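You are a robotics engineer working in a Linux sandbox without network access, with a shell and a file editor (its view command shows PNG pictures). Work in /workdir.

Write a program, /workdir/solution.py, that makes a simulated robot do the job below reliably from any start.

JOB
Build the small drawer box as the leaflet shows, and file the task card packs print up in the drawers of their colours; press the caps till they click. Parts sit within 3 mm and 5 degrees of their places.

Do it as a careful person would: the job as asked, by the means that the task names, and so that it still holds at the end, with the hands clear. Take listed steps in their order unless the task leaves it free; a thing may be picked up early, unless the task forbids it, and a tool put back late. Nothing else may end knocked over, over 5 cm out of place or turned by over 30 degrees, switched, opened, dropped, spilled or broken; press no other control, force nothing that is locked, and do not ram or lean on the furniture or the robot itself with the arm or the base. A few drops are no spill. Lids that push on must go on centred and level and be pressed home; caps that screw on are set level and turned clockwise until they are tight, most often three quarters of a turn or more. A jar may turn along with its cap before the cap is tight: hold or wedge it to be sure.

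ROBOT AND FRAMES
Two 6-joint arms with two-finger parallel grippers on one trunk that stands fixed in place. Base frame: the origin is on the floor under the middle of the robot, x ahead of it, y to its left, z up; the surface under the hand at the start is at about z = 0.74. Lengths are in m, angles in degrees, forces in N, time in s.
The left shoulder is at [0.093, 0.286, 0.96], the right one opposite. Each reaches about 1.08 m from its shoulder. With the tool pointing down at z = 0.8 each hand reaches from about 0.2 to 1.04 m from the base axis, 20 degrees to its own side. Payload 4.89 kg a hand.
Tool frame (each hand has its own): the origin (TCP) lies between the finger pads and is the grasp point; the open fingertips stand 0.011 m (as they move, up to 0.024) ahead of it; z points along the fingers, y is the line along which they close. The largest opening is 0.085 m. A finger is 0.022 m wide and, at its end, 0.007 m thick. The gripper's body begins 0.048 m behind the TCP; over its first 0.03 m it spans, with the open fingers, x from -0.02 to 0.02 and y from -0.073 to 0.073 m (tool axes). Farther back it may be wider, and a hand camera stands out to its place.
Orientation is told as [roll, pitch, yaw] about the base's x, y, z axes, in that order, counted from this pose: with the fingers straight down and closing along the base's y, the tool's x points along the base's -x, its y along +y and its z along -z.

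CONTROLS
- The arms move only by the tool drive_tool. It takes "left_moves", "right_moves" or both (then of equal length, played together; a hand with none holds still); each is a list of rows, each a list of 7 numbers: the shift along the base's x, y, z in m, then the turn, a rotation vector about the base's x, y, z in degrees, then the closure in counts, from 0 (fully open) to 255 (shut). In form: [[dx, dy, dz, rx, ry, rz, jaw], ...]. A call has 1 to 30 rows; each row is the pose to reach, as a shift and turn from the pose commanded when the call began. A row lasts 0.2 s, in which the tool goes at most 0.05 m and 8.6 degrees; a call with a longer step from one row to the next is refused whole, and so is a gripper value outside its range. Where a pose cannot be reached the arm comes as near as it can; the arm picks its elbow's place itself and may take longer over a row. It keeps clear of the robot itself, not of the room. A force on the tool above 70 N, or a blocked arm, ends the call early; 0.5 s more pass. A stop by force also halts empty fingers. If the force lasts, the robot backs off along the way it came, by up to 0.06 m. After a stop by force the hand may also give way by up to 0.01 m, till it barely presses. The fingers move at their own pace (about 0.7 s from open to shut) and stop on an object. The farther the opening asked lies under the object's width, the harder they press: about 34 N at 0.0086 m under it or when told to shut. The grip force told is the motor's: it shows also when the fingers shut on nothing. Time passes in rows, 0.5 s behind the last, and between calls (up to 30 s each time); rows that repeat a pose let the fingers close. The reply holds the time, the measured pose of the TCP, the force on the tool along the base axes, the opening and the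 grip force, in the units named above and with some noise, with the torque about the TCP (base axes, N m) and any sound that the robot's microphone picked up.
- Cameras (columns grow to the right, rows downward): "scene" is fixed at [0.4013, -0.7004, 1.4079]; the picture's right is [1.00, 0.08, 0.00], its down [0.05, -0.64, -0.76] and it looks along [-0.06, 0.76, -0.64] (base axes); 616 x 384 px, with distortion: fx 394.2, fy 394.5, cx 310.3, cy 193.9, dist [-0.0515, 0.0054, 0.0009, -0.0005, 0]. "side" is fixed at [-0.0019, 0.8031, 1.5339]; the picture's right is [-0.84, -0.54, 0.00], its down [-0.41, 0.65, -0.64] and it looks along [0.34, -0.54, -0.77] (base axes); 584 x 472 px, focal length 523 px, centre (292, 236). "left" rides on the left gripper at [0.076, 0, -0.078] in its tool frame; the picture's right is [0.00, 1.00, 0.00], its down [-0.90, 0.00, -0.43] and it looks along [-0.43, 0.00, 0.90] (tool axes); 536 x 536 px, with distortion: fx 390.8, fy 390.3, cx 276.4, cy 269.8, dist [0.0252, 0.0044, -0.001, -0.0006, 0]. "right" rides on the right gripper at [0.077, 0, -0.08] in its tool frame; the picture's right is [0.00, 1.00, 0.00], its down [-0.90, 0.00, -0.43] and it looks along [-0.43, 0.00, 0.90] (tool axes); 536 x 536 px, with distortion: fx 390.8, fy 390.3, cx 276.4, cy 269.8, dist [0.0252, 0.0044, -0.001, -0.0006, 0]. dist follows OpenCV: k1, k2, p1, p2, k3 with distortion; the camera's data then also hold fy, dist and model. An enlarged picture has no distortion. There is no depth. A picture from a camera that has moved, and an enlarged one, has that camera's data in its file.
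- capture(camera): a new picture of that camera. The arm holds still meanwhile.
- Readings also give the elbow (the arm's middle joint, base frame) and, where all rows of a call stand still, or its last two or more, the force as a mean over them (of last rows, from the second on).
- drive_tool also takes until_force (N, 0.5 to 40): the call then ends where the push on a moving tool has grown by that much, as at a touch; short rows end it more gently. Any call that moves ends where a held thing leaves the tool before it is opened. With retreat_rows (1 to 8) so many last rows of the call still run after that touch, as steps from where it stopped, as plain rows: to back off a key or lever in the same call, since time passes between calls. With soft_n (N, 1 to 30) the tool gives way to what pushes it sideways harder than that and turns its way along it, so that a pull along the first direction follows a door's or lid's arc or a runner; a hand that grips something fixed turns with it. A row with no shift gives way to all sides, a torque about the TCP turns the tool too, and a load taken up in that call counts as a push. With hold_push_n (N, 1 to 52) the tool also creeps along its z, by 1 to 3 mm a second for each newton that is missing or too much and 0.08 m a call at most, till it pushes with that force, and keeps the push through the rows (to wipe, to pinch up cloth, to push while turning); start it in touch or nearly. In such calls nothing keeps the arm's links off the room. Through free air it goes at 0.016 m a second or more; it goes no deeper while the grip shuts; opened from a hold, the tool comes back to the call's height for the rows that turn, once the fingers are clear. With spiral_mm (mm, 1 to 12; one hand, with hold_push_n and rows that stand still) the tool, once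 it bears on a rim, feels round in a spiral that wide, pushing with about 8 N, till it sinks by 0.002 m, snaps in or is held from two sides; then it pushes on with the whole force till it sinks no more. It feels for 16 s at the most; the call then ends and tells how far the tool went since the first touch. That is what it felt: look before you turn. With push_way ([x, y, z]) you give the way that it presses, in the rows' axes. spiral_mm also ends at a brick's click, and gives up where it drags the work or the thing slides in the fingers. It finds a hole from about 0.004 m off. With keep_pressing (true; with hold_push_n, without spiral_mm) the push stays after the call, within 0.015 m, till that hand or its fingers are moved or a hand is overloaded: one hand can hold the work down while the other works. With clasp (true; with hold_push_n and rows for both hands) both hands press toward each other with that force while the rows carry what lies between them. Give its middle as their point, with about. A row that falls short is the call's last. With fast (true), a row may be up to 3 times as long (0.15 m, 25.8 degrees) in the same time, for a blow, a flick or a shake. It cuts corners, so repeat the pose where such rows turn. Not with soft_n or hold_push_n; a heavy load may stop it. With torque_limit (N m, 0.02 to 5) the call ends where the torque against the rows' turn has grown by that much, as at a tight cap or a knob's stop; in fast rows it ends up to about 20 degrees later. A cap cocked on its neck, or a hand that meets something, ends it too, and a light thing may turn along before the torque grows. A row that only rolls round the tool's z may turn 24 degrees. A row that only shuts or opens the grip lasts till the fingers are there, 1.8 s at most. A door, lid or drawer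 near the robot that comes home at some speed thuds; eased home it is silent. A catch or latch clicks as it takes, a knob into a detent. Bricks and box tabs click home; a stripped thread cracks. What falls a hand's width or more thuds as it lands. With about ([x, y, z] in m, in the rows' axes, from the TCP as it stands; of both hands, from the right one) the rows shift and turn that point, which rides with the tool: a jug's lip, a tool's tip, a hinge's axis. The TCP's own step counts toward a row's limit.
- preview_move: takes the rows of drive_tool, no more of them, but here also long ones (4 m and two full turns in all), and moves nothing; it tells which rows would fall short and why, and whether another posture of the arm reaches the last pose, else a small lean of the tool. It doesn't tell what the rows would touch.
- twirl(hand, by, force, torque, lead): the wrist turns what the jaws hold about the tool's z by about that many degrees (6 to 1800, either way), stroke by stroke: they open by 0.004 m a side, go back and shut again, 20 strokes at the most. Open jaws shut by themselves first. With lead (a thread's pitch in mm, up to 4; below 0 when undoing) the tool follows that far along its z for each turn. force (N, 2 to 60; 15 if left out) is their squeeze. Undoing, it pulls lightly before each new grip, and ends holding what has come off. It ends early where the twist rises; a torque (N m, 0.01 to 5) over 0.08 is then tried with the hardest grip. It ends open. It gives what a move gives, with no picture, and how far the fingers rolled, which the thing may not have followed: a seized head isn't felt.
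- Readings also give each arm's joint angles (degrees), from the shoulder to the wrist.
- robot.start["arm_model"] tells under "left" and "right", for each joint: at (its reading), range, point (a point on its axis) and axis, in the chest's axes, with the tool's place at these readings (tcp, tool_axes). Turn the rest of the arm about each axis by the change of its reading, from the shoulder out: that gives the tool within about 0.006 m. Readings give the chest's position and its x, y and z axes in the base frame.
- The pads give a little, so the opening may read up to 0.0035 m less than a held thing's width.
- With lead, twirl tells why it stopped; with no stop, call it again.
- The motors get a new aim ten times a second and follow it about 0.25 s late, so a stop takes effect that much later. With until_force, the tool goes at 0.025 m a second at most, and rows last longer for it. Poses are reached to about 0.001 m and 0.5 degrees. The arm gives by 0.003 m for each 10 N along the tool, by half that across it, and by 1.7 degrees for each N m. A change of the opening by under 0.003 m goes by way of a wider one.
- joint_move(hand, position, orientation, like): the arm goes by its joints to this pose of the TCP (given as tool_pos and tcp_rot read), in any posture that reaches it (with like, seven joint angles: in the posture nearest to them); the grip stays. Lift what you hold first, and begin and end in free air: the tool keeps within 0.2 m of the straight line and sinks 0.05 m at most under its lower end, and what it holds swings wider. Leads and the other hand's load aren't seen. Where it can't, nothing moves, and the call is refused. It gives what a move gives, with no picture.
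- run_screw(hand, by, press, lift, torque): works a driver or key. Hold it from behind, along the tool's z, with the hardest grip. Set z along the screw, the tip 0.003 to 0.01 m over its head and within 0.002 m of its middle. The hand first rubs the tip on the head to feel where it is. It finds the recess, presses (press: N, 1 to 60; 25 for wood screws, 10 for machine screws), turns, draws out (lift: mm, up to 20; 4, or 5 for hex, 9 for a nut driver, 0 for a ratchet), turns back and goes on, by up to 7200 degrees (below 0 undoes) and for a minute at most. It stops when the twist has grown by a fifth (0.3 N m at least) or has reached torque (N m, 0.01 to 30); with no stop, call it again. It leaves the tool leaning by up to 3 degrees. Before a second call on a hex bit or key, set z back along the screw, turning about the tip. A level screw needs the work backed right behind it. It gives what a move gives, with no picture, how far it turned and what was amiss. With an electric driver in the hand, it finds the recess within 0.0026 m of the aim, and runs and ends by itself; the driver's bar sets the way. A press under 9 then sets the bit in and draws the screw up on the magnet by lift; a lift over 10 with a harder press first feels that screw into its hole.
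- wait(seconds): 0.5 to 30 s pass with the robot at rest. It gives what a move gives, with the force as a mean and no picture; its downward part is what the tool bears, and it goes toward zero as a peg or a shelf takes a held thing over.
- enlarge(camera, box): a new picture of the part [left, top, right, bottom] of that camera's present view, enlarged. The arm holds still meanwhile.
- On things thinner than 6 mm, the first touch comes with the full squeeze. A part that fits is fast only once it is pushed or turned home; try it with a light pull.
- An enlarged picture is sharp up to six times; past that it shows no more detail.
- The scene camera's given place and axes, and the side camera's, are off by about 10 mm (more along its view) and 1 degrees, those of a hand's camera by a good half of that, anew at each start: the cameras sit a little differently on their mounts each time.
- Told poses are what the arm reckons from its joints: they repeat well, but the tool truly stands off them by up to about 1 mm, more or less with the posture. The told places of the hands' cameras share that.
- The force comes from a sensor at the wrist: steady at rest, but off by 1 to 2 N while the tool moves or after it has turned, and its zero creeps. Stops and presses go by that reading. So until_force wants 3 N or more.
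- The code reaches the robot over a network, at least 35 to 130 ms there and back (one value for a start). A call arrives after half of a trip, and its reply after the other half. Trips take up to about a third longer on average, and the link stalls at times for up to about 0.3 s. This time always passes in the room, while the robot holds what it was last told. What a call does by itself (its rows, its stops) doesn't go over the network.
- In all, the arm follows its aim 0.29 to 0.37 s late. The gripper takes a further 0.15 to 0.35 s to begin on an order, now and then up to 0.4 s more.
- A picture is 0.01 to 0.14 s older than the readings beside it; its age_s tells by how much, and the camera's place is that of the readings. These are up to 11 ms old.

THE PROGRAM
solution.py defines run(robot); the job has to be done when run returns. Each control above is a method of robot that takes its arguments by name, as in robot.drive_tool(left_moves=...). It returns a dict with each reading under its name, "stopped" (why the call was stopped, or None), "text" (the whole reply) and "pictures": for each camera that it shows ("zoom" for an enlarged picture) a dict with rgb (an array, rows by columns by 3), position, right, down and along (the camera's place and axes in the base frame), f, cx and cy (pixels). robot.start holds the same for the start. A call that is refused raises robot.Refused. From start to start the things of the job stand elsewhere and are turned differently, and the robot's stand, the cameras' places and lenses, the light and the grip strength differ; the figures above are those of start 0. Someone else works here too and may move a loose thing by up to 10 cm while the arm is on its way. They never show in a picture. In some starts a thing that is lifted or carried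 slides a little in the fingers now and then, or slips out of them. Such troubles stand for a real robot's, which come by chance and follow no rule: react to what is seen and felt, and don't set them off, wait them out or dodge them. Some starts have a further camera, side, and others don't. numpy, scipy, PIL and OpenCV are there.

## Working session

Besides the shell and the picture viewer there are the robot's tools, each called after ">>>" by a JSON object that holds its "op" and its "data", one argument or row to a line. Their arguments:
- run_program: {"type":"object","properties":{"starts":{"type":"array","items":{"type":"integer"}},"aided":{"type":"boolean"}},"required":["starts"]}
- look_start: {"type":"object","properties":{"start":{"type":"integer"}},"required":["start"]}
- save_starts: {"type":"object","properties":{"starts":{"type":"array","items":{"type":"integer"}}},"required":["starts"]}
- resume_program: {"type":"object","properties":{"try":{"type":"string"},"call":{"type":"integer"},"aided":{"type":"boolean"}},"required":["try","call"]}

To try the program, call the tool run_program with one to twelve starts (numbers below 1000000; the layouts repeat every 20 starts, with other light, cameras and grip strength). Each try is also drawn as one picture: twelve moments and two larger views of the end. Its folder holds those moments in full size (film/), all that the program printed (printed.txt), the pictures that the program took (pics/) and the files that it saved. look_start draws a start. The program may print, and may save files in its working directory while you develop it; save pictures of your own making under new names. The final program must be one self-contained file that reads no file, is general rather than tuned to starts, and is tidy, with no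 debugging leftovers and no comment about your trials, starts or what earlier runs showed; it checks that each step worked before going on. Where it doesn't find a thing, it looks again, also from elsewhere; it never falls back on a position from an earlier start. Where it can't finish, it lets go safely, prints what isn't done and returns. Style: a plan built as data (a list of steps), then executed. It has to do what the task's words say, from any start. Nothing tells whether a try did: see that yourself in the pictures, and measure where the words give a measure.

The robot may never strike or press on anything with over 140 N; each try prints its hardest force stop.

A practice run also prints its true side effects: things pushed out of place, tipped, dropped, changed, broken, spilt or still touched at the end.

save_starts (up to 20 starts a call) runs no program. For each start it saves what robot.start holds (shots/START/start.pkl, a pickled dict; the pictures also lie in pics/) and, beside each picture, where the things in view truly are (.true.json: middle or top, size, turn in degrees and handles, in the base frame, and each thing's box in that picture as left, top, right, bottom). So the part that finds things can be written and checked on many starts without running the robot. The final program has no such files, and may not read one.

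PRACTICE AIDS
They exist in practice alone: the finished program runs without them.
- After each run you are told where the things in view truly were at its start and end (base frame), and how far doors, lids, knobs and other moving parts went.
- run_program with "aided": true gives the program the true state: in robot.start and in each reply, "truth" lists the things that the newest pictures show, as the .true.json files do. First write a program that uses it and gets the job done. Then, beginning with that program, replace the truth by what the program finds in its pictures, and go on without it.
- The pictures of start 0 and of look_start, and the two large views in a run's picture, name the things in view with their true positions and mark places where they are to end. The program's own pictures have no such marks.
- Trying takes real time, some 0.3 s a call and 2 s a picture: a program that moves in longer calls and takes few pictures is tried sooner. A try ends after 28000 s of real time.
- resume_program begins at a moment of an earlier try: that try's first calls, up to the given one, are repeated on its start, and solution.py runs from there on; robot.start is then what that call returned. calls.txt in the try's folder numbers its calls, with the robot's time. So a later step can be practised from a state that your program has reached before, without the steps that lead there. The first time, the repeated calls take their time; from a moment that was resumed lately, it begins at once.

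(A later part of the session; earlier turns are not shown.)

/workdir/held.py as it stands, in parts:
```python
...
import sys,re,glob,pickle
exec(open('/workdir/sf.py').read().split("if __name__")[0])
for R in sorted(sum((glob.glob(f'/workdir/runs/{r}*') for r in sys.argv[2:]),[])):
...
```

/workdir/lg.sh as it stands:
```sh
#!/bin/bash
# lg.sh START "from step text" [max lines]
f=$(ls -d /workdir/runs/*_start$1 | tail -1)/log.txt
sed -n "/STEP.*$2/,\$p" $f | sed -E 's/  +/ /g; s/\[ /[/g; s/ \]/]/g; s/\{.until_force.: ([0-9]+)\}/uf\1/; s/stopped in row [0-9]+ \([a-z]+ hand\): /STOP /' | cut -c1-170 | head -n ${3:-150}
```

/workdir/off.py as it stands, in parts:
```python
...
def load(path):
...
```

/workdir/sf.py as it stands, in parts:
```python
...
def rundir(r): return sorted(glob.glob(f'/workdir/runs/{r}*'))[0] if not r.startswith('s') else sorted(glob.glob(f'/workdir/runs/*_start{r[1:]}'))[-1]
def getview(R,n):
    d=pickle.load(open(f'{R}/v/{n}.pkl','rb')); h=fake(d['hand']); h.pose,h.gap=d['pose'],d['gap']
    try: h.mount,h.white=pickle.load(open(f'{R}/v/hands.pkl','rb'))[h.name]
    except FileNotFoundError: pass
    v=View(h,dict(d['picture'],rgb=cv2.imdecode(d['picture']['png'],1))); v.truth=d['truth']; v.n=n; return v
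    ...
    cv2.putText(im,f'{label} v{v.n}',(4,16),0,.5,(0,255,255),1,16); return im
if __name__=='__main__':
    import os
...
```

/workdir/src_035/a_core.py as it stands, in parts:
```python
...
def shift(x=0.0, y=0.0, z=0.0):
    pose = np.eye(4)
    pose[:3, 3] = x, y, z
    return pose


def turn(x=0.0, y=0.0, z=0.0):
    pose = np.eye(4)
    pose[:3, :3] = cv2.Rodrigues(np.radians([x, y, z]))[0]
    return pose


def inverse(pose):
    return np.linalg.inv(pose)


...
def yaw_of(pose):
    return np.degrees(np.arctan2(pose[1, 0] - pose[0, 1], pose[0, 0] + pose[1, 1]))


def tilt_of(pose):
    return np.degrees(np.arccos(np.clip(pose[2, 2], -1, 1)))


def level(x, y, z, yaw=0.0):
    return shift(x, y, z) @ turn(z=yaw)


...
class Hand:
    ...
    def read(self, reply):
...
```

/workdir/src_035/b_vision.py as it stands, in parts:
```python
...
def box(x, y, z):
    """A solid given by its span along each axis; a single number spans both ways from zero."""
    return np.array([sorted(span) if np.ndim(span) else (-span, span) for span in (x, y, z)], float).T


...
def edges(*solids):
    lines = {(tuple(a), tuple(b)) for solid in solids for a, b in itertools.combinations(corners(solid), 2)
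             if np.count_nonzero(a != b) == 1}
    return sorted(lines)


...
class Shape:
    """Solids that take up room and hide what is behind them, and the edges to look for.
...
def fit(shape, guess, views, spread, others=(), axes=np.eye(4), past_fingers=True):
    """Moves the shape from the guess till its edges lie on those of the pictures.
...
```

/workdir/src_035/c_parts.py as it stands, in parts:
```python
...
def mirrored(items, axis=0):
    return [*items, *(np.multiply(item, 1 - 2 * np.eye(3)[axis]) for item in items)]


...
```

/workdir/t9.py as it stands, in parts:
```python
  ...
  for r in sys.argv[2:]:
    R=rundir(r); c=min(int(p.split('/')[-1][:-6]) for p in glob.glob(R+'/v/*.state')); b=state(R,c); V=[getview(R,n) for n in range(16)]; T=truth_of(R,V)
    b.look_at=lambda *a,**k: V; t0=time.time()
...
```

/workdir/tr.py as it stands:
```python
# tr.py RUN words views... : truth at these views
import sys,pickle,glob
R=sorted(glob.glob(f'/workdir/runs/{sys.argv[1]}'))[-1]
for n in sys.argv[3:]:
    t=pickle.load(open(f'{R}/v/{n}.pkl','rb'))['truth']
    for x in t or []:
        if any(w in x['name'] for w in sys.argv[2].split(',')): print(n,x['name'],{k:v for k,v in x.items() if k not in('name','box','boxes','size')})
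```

View /workdir/runs/035_start9/film.png

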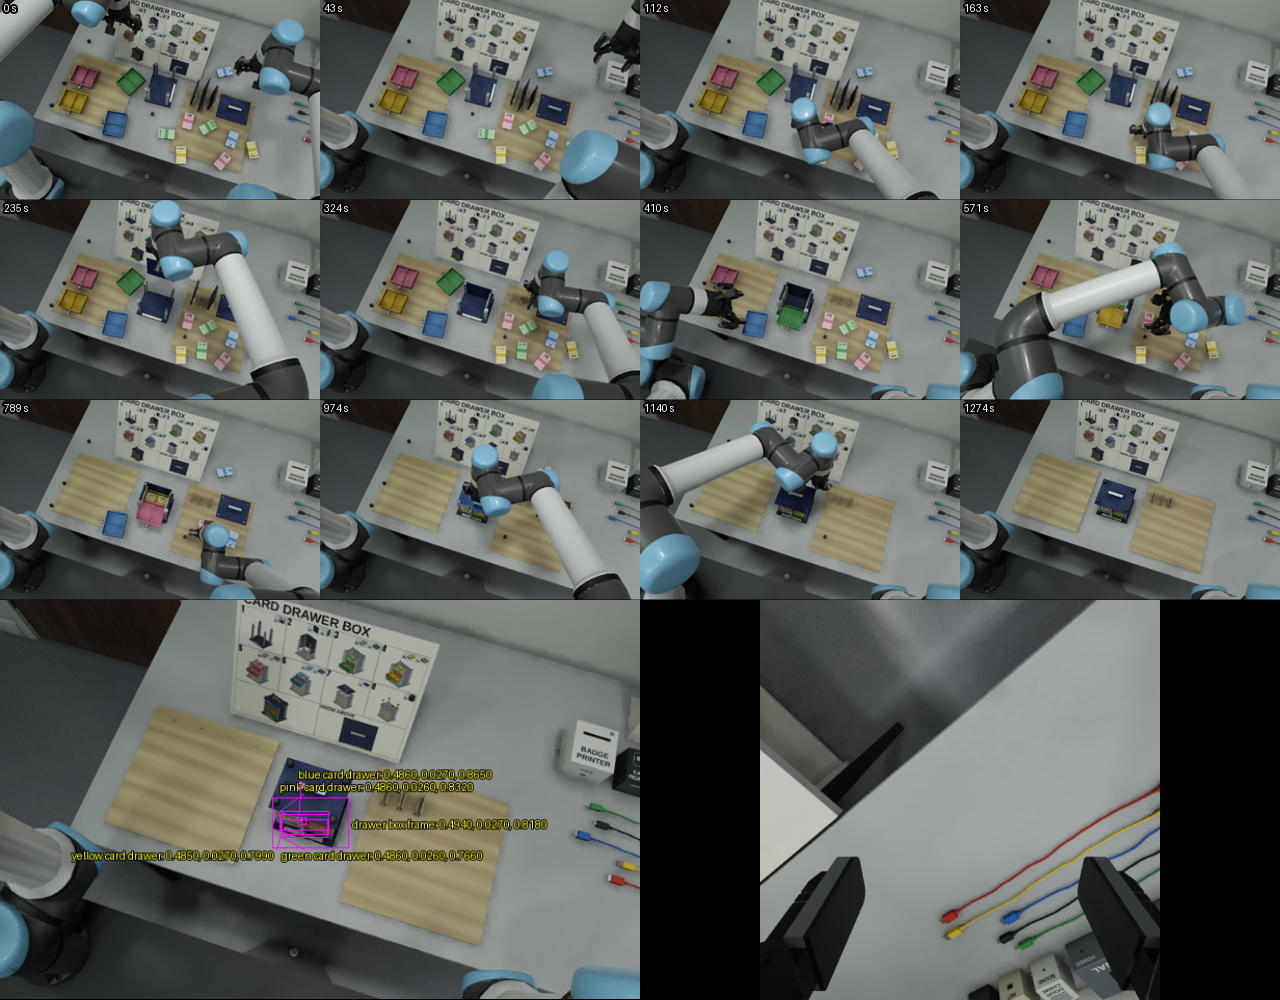

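```bash
cd /workdir && grep PREVIEW runs/035_start4/log.txt | tail -2 | cut -c1-420; ./lg.sh 11 "side panel 2" 60 | cut -c1-130; cat sf.py | head -20
```

```text
    PREVIEW ['left_moves'] 17 left hand would fall short: row 15, 16, 17 (row 15: the arm would meet the robot's body; short by 0.008 m and 0.0 degrees; no clear posture reaches the last pose from here; it does with the tool turned by [13.0, 0.0, 7.0] degrees about the base axes)
    PREVIEW ['left_moves'] 22 left hand would fall short: row 20, 21, 22 (row 20: the arm would meet the robot's body; short by 0.008 m and 0.0 degrees; no clear posture reaches the last pose from here; it does with the tool turned by [13.0, 0.0, 7.0] degrees about the base axes)
STEP slide in side panel 2 t=496 cpu=65 call=164
 #167 route r [482.5 -113. 943.1] F[1.1 4.2 -6.4] g85.2 
 #168 route r [484.1 -121.2 937.5] F[1.4 3.7 -6.8] g85.2 
 fit249 close_look side v[38] s=0.87 n=338 d=[-0.5 0.1 0.4 -0. 0.2 0.] at [484.3 -119.6 746.]
 #170 approach r [484.1 -121.1 937.5] F[1.3 3.6 -7.1] g26.1 
 #171 approach r [485.2 -121.9 910.4] F[1.4 4. -7.] g26.1 
 #172 approach r [484.6 -121.2 872.9] F[-0.3 -0.2 -0.3] g26.1 uf8 
 fit250 stays side v[39] s=0.92 n=358 d=[-0.2 -0.4 -0.2 -0. 0. -0.2] at [484.7 -119.8 745.7]
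 #174 take r [484.6 -121.3 872.9] F[-0.3 0. -0.3] g6.9 
 #175 lift r [484. -121.1 902.6] F[-0.2 0.2 -1.1] g6.9 
 #177 route r [470.5 -23.1 1053.8] F[-0.5 -1.8 -0.6] g0.0 STOP the held thing left the tool; the commanded pose is now th {'heard'
 FAIL slide in side panel 2 : Setback('something slipped out of the right hand') ['fit_panel:1652', 'travel:1145', 'route:1135', '
STEP free the hands t=517 cpu=66 call=177
 #178 release r [471.2 -25.4 1052.8] F[-0.5 0. -0.5] g14.1 
 #179 rise r [471.2 -25.2 1117.5] F[-0.1 -0.2 -1.] g14.1 
 #180 rise r [471.2 -25.2 1117.6] F[-0.1 0. -0.7] g85.2 
STEP find what has moved t=521 cpu=66 call=180
 #182 route r [536.8 -57.2 1060.7] F[1.2 -0.7 -1.3] g85.2 
 #185 route r [408.5 -50.4 1135.3] F[-0.2 -1.4 1.7] g85.2 
 #188 route r [589.8 -88.6 1039.8] F[0.9 -1.4 -0.3] g85.2 
 #191 route r [462.3 118.8 1040.] F[0.2 -6.3 6.9] g85.2 
 fit252 trace id side panel s=0.30 n=191 d=[-9.1 -4. -3.5 -4.3 2.5 -177.4] at [406.3 34.6 745.7] tilt 49
 fit253 trace id side panel s=0.28 n=141 d=[-6.6 10.5 2.8 2.3 -2.6 3.7] at [438.9 80.2 740.2] tilt 56
 fit255 trace id side panel s=0.25 n=128 d=[0.2 -0.9 4.1 0.2 -2.8 1.8] at [448.4 86. 742.5] tilt 60
 fit258 spot id side panel s=0.24 n=230 d=[-0.4 4.5 -2.2 -2.3 2.5 -179.3] at [578.5 -224.8 740.8] tilt 2
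 fit260 spot id side panel s=0.53 n=775 d=[-6.7 2.4 -0.9 6.8 -0.2 179.3] at [482. -42.6 742.1] tilt 4
 #194 route r [312.1 -728.3 1080.2] F[0.4 0. -1.4] g85.2 
 #195 route r [290.1 -850.6 1079.9] F[0.4 1. -2.9] g85.2 
 #197 route l [431.3 473.9 1105.2] F[0.9 -0.4 -1.] g85.2 
 #200 route l [681.4 485.6 1114.7] F[1. -0.7 -0.7] g85.2 
 #203 route l [555.8 311.4 1087.8] F[3.1 0.1 -1.9] g85.2 
 #206 route l [695.1 254.9 1123.7] F[0.6 -0.5 -0.7] g85.2 
 #209 route l [461.3 224.8 1095.] F[1.1 -0.2 -0.8] g85.2 
 #212 route l [472.2 235.3 1131.3] F[0. -0.3 0.] g85.2 
 #215 route l [508.9 114.7 1127.] F[0.2 -0.4 0.5] g85.2 
 #218 route l [290. 850.1 1080.] F[-1.4 -1.1 1.] g85.2 
 #220 route r [430.8 -344.2 1104.6] F[0.2 -2.1 0.9] g85.2 
 #223 route r [681.1 -355.8 1115.3] F[0.6 -2.2 0.7] g85.2 
 #226 route r [556.1 -180.6 1087.5] F[-0.3 -2.9 3.9] g85.2 
 PREVIEW ['right_moves'] 15 right hand would fall short: row 13, 14, 15 (row 13: joint 3 at its end (1 is at the shoulder); short 
 PREVIEW ['right_moves'] 28 right hand would fall short: row 26, 27, 28 (row 26: joint 3 at its end (1 is at the shoulder); short 
 #231 route r [472.2 -105.2 1132.2] F[0.1 -0.1 -0.7] g85.2 
 #234 route r [508.9 14.7 1126.2] F[-0.1 0.3 -0.1] g85.2 
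 fit261 spot id side panel s=0.46 n=226 d=[-2.9 5.7 -2.2 0.2 0.9 0.6] at [328.6 200.7 740.8] tilt 1
 #237 route r [289.9 -850. 1080.5] F[0. 1.2 -2.3] g85.2 
 #239 route l [308.7 173.8 1039.7] F[-2.4 -1.1 1.] g85.2 
 #242 route l [468. 201.5 1040.] F[1.7 0.2 -1.] g85.2 
 fit263 spot id side panel s=0.29 n=235 d=[-2.8 -0.3 -3.9 0.6 2.5 -0.1] at [326.5 198.9 736.9] tilt 4
 FAIL find what has moved : Setback('the side panel is not to be seen') ['find_strays:1627', 'find_again:1251']
STEP find what has moved t=626 cpu=74 call=243
 #245 route l [289.9 849.9 1080.] F[-1.7 -1.3 1.] g85.2 
 #247 route r [536.4 -57.7 1060.2] F[1.3 -0.7 -0.9] g85.2 
 #250 route r [408.5 -50.4 1135.2] F[-0.1 -1.1 1.4] g85.2 
 #253 route r [589.9 -88.4 1040.3] F[1.3 -1.6 -0.3] g85.2 
 #256 route r [462.8 119. 1040.2] F[-0.1 -6. 6.7] g85.2 
 fit266 trace id side panel s=0.28 n=208 d=[1.9 -3.5 -3.2 -4.7 2.4 -177.1] at [414.6 35.1 738.1] tilt 50
 fit267 trace id side panel s=0.29 n=195 d=[6.3 2.6 -3.1 -2.5 -2.9 4.9] at [406.6 32.7 749.2] tilt 49
 fit269 trace id side panel s=0.26 n=132 d=[-4.9 10.2 3.1 2. -2.9 2.3] at [439.2 81.6 740.9] tilt 57
 fit272 spot id side panel s=0.21 n=204 d=[-1. 5.6 -0.8 -1.5 3.9 -179.6] at [579.1 -225.4 742.2] tilt 3
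 #259 route r [311.7 -728.6 1079.6] F[0.4 0.6 -1.6] g85.2 
# sf.py RUN fit numbers... : draws fits ; vN draws plain view
exec(open('/workdir/off.py').read())
KINDS={'frame':FRAME,'side':SIDE,'back':BACK,'drawer':DRAWER,'pack':PACK,'plate':PLATE,'cap':CAP}
def rundir(r): return sorted(glob.glob(f'/workdir/runs/{r}*'))[0] if not r.startswith('s') else sorted(glob.glob(f'/workdir/runs/*_start{r[1:]}'))[-1]
def getview(R,n):
    d=pickle.load(open(f'{R}/v/{n}.pkl','rb')); h=fake(d['hand']); h.pose,h.gap=d['pose'],d['gap']
    try: h.mount,h.white=pickle.load(open(f'{R}/v/hands.pkl','rb'))[h.name]
    except FileNotFoundError: pass
    v=View(h,dict(d['picture'],rgb=cv2.imdecode(d['picture']['png'],1))); v.truth=d['truth']; v.n=n; return v
def getfit(R,k):
    f=pickle.load(open(f'{R}/v/f{k}.pkl','rb')); f['views']=[getview(R,n) for n in f['views']]
    if isinstance(f['name'],str): f['shape']=KINDS[f['name']].shape
    else: f['shape']=Shape([],[]); f['shape'].__dict__.update(f['name'])
    f['others']=[(Shape(s,[]),p) for s,p in f['others']]; return f
def refit(f,**kw): return fit(f['shape'],f['guess'],f['views'],kw.get('spread',f['spread']),f['others'],**f['kw'])
def show(v,f=None,pose=None,S=536,label=''):
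    sc=S/536; im=cv2.resize((255*(v.rgb/255)**.7).astype('u1')[:,:,::-1],(S,S),interpolation=cv2.INTER_CUBIC if sc>=1 else cv2.INTER_AREA)
    if f:
        _,px,nn=edge_samples(f['shape'],f['pose'] if pose is None else pose,v,f['others'],True)
        if len(px):
```

```bash
cd /workdir && S=450 python3 sf.py 035_start11 v40 v41 v42 v43 && python3 tr.py 035_start11 "side,frame" 40
```

```text
40 drawer box frame {'centre': [0.454, 0.024, 0.818], 'yaw': -90.0, 'tilt': 0, 'foot_top_z': [0.74, 0.896]}
40 side panel {'centre': [0.48, -0.065, 0.803], 'yaw': -90.0, 'tilt': 18, 'foot_top_z': [0.74, 0.866]}
40 side panel {'centre': [0.455, -0.03, 0.816], 'yaw': 90.0, 'tilt': 0, 'foot_top_z': [0.752, 0.881]}
```

View /workdir/v/a.jpg

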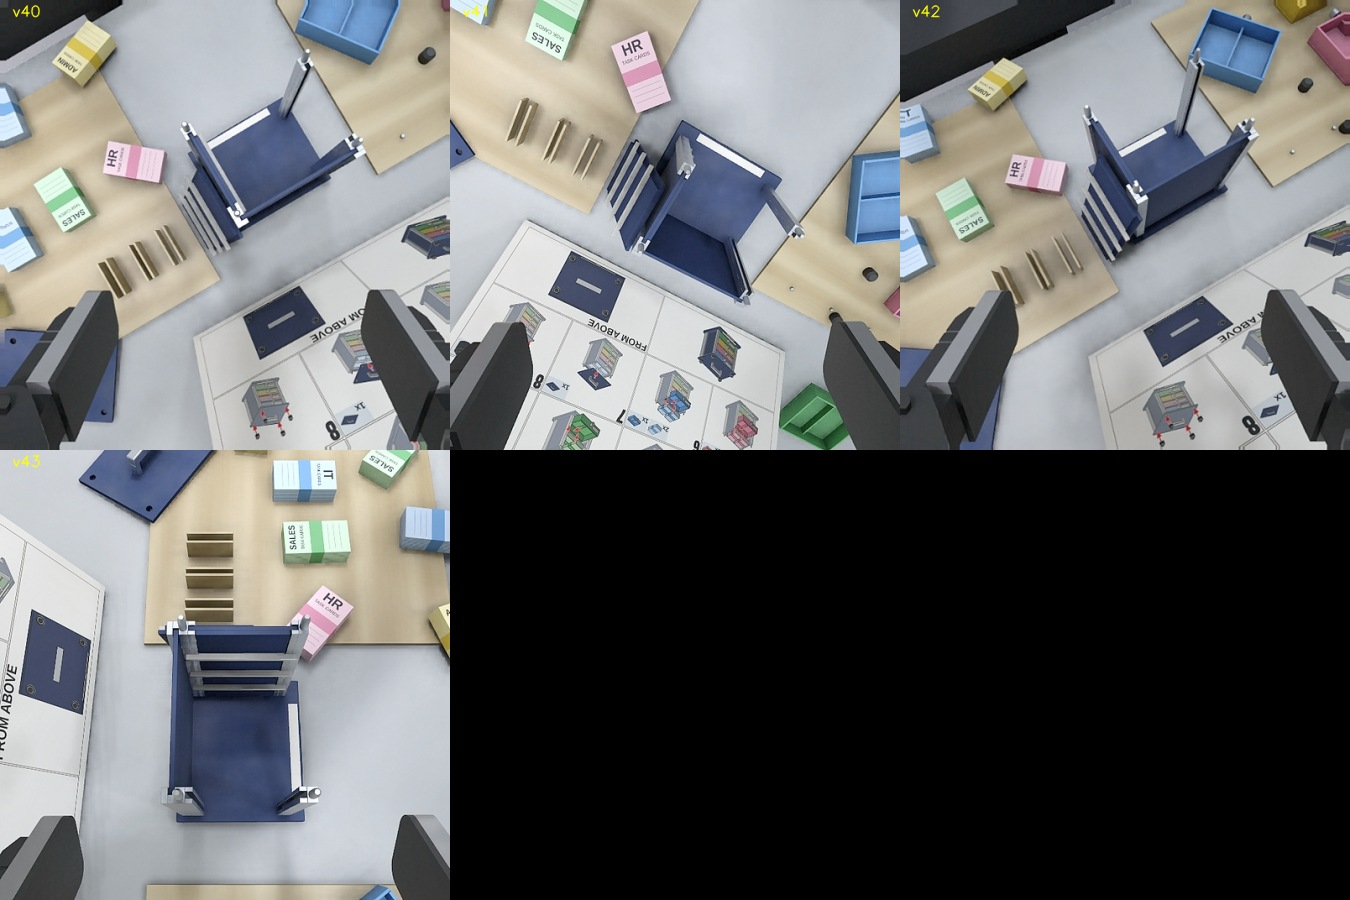

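```bash
cd /workdir && for d in runs/0{19,2[0-7],35}_*; do [ -f $d/log.txt ] && echo "$(basename $d) carries=$(grep -c ' lift ' $d/log.txt) $(grep 'FAIL.*slipped' $d/log.txt | sed -E 's/ *FAIL (.*) :.*\[(.*)\]/\1/' | tr '\n' ';')"; done; grep -h -B1 "left the tool" runs/0{19,2[0-7],35}_*/log.txt | cut -c1-60
```

```text
019_start8 carries=0 
021_start8 carries=0 file yellow pack 2;
022_start8 carries=0 
023_start0 carries=29 file pink pack 1;
023_start1 carries=12 slide in side panel 2;
023_start13 carries=0 
023_start2 carries=15 
023_start4 carries=12 
023_start7 carries=5 
024_start13 carries=0 
024_start2 carries=0 
025_start13 carries=10 file green pack 2;
025_start2 carries=8 
026_start1 carries=8 start the green drawer on its runners;
026_start13 carries=7 slide in side panel 1;
026_start2 carries=10 
026_start4 carries=6 slide in side panel 1;
026_start5 carries=8 
026_start7 carries=2 stand the frame with its front to the robot;
027_start1 carries=17 slide in side panel 1;file green pack 1;
027_start13 carries=8 
027_start2 carries=12 
027_start3 carries=22 
027_start5 carries=11 
027_start8 carries=15 start the yellow drawer on its runners;
035_start10 carries=21 
035_start11 carries=5 slide in side panel 2;
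035_start4 carries=8 
035_start6 carries=23 start the yellow drawer on its runners;
035_start7 carries=30 file blue pack 1;
035_start9 carries=23 
    #191 fetch r [ 482.7 -215.   802.4] F[-0.1 -0.2  0.3] g7
    #192 route r [481.  121.7 811.4] F[-5.5 -1.7 -3.2] g0.0 
--
    #476 lift r [ 638.3 -138.6  803. ] F[ 0.1  0.4 -0.1] g38
    #477 route r [ 639.7 -139.4  808.2] F[ 1.9 -0.1 -1.2] g0
--
    #201 lift r [ 484.8 -171.8  906. ] F[-0.2 -0.3 -0.8] g0.
    #202 route r [ 485.3 -172.   906.1] F[ 0.5 -0.6 -0.9] g0
--
    #296 lift r [ 298.4 -316.2  805.9] F[-0.1 -0.3 -0.4] g34
    #298 route r [ 298.6 -315.   806. ] F[-0.2  0.5 -0.4] g0
--
    #261 lift l [423.1 283.2 808.6] F[-0.1  0.5 -0.4] g0.0  
    #263 route l [423.  283.2 808.4] F[ 0.   0.9 -0.3] g0.0 
--
    #239 lift r [ 535.3 -101.8  906.6] F[ 0.2 -0.1 -1.1] g6.
    #241 route r [529.1 -76.9 936.6] F[ 0.   0.2 -0.1] g0.0 
--
    #147 lift r [485.  -52.4 905.9] F[-0.2  0.  -1.7] g6.8  
    #149 route r [ 446.   111.9 1026.1] F[ 5.8 -3.5 -0.8] g0
--
    #100 lift l [266.9  72.6 802.5] F[ 0.3  0.3 -1. ] g39.9 
    #102 route l [296.1 -64.5 818. ] F[ 1.9 -0.7 -0.3] g0.0 
--
    #113 lift r [ 485.4 -251.7  902.7] F[-0.5  0.2 -0.7] g0.
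    #115 route r [ 485.4 -251.7  902.6] F[-0.6  0.1 -0.3] g0
--
    #303 lift r [ 285.5 -333.   802.2] F[-0.8 -0.2 -1.2] g40
    #305 route r [ 384.5 -374.8  816.9] F[-0.8  0.1 -0.7] g0
--
    #482 lift l [392.9 571.5 808.2] F[ 0.   0.  -0.2] g0.0  
    #484 route l [393.  571.5 808.1] F[ 0.  -0.1 -0.2] g0.0 
--
    #175 lift r [ 484.  -121.1  902.6] F[-0.2  0.2 -1.1] g6.
    #177 route r [ 470.5  -23.1 1053.8] F[-0.5 -1.8 -0.6] g0
--
    #308 lift l [304.9 587.2 805.2] F[-0.4 -0.2 -0.2] g0.0  
    #310 route l [304.9 587.3 805.2] F[-0.3  0.1 -0.2] g0.0 
--
    #746 lift r [ 322.9 -118.5  806.4] F[-0.2 -1.2 -0.1] g39
    #748 route r [347.4  -0.5 821.3] F[ 0.  -0.4 -0.8] g0.0 
```

```bash
cd /workdir && cat > t10.py <<'EOF'
import sys; sys.argv=['x']
src=open('/workdir/sf.py').read().split("if __name__")[0]
exec(src[:src.index('def show')])
R=rundir('035_start11'); st=sorted(glob.glob(R+'/v/*.state'),key=lambda p:int(p.split('/')[-1][:-6])); d=pickle.load(open(st[0],'rb'))
vs=[getview(R,n) for n in (40,41,42,43)]
for name,b,pose in d['racks']:
    print(np.round(pose[:3,3],1),round(yaw_of(pose),1),round(tilt_of(pose),1))
    pose=level(*pose[:2,3],746,yaw_of(pose)); back=b[1,0]>20
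    res=[]
    for w in ((2,2.5,3,3.5) if back else (4,4.5,5,6,7)):
      for t in (2,3,4):
        for h in (24,28,32,36,40):
          for L in (20,22,25):
            S=mirrored([box((w,w+t),L,(0,h))]); g=pose@turn(z=90) if back else pose@shift(-2.5)
            f=fit(Shape(S,edges(*S),2),g,vs,(1.5,2,.5,.1,.1,1)); res.append((round(f.support,2),w,t,h,L,np.round((inverse(pose)@f.pose)[:3,3],1).tolist()))
    for r in sorted(res)[::-1][:3]: print(r)
EOF
time python3 t10.py
```

```text
[ 484.8 -159.8  745.2] -0.0 1.5
(np.float64(0.88), 2.5, 3, 24, 25, [0.1, 0.5, 0.6])
(np.float64(0.87), 2.5, 2, 24, 25, [0.2, 0.8, 0.6])
(np.float64(0.87), 2, 3, 24, 25, [0.1, 0.6, 0.5])
[ 484.8 -200.1  745. ] 90.0 0.1
(np.float64(0.84), 5, 2, 24, 25, [-1.0, -0.1, 0.5])
(np.float64(0.84), 4.5, 2, 24, 25, [-0.9, -0.1, 0.3])
(np.float64(0.84), 4, 3, 24, 25, [-1.1, -0.1, 0.3])
[ 484.4 -119.1  745.6] 90.2 0.2
(np.float64(0.89), 4.5, 3, 28, 25, [-1.9, -0.6, -2.6])
(np.float64(0.88), 4.5, 3, 24, 25, [-1.9, -0.6, 0.9])
(np.float64(0.88), 4.5, 2, 24, 25, [-1.8, -0.6, 0.9])
real	1m39.725s
user	2m56.370s
sys	0m16.930s
```

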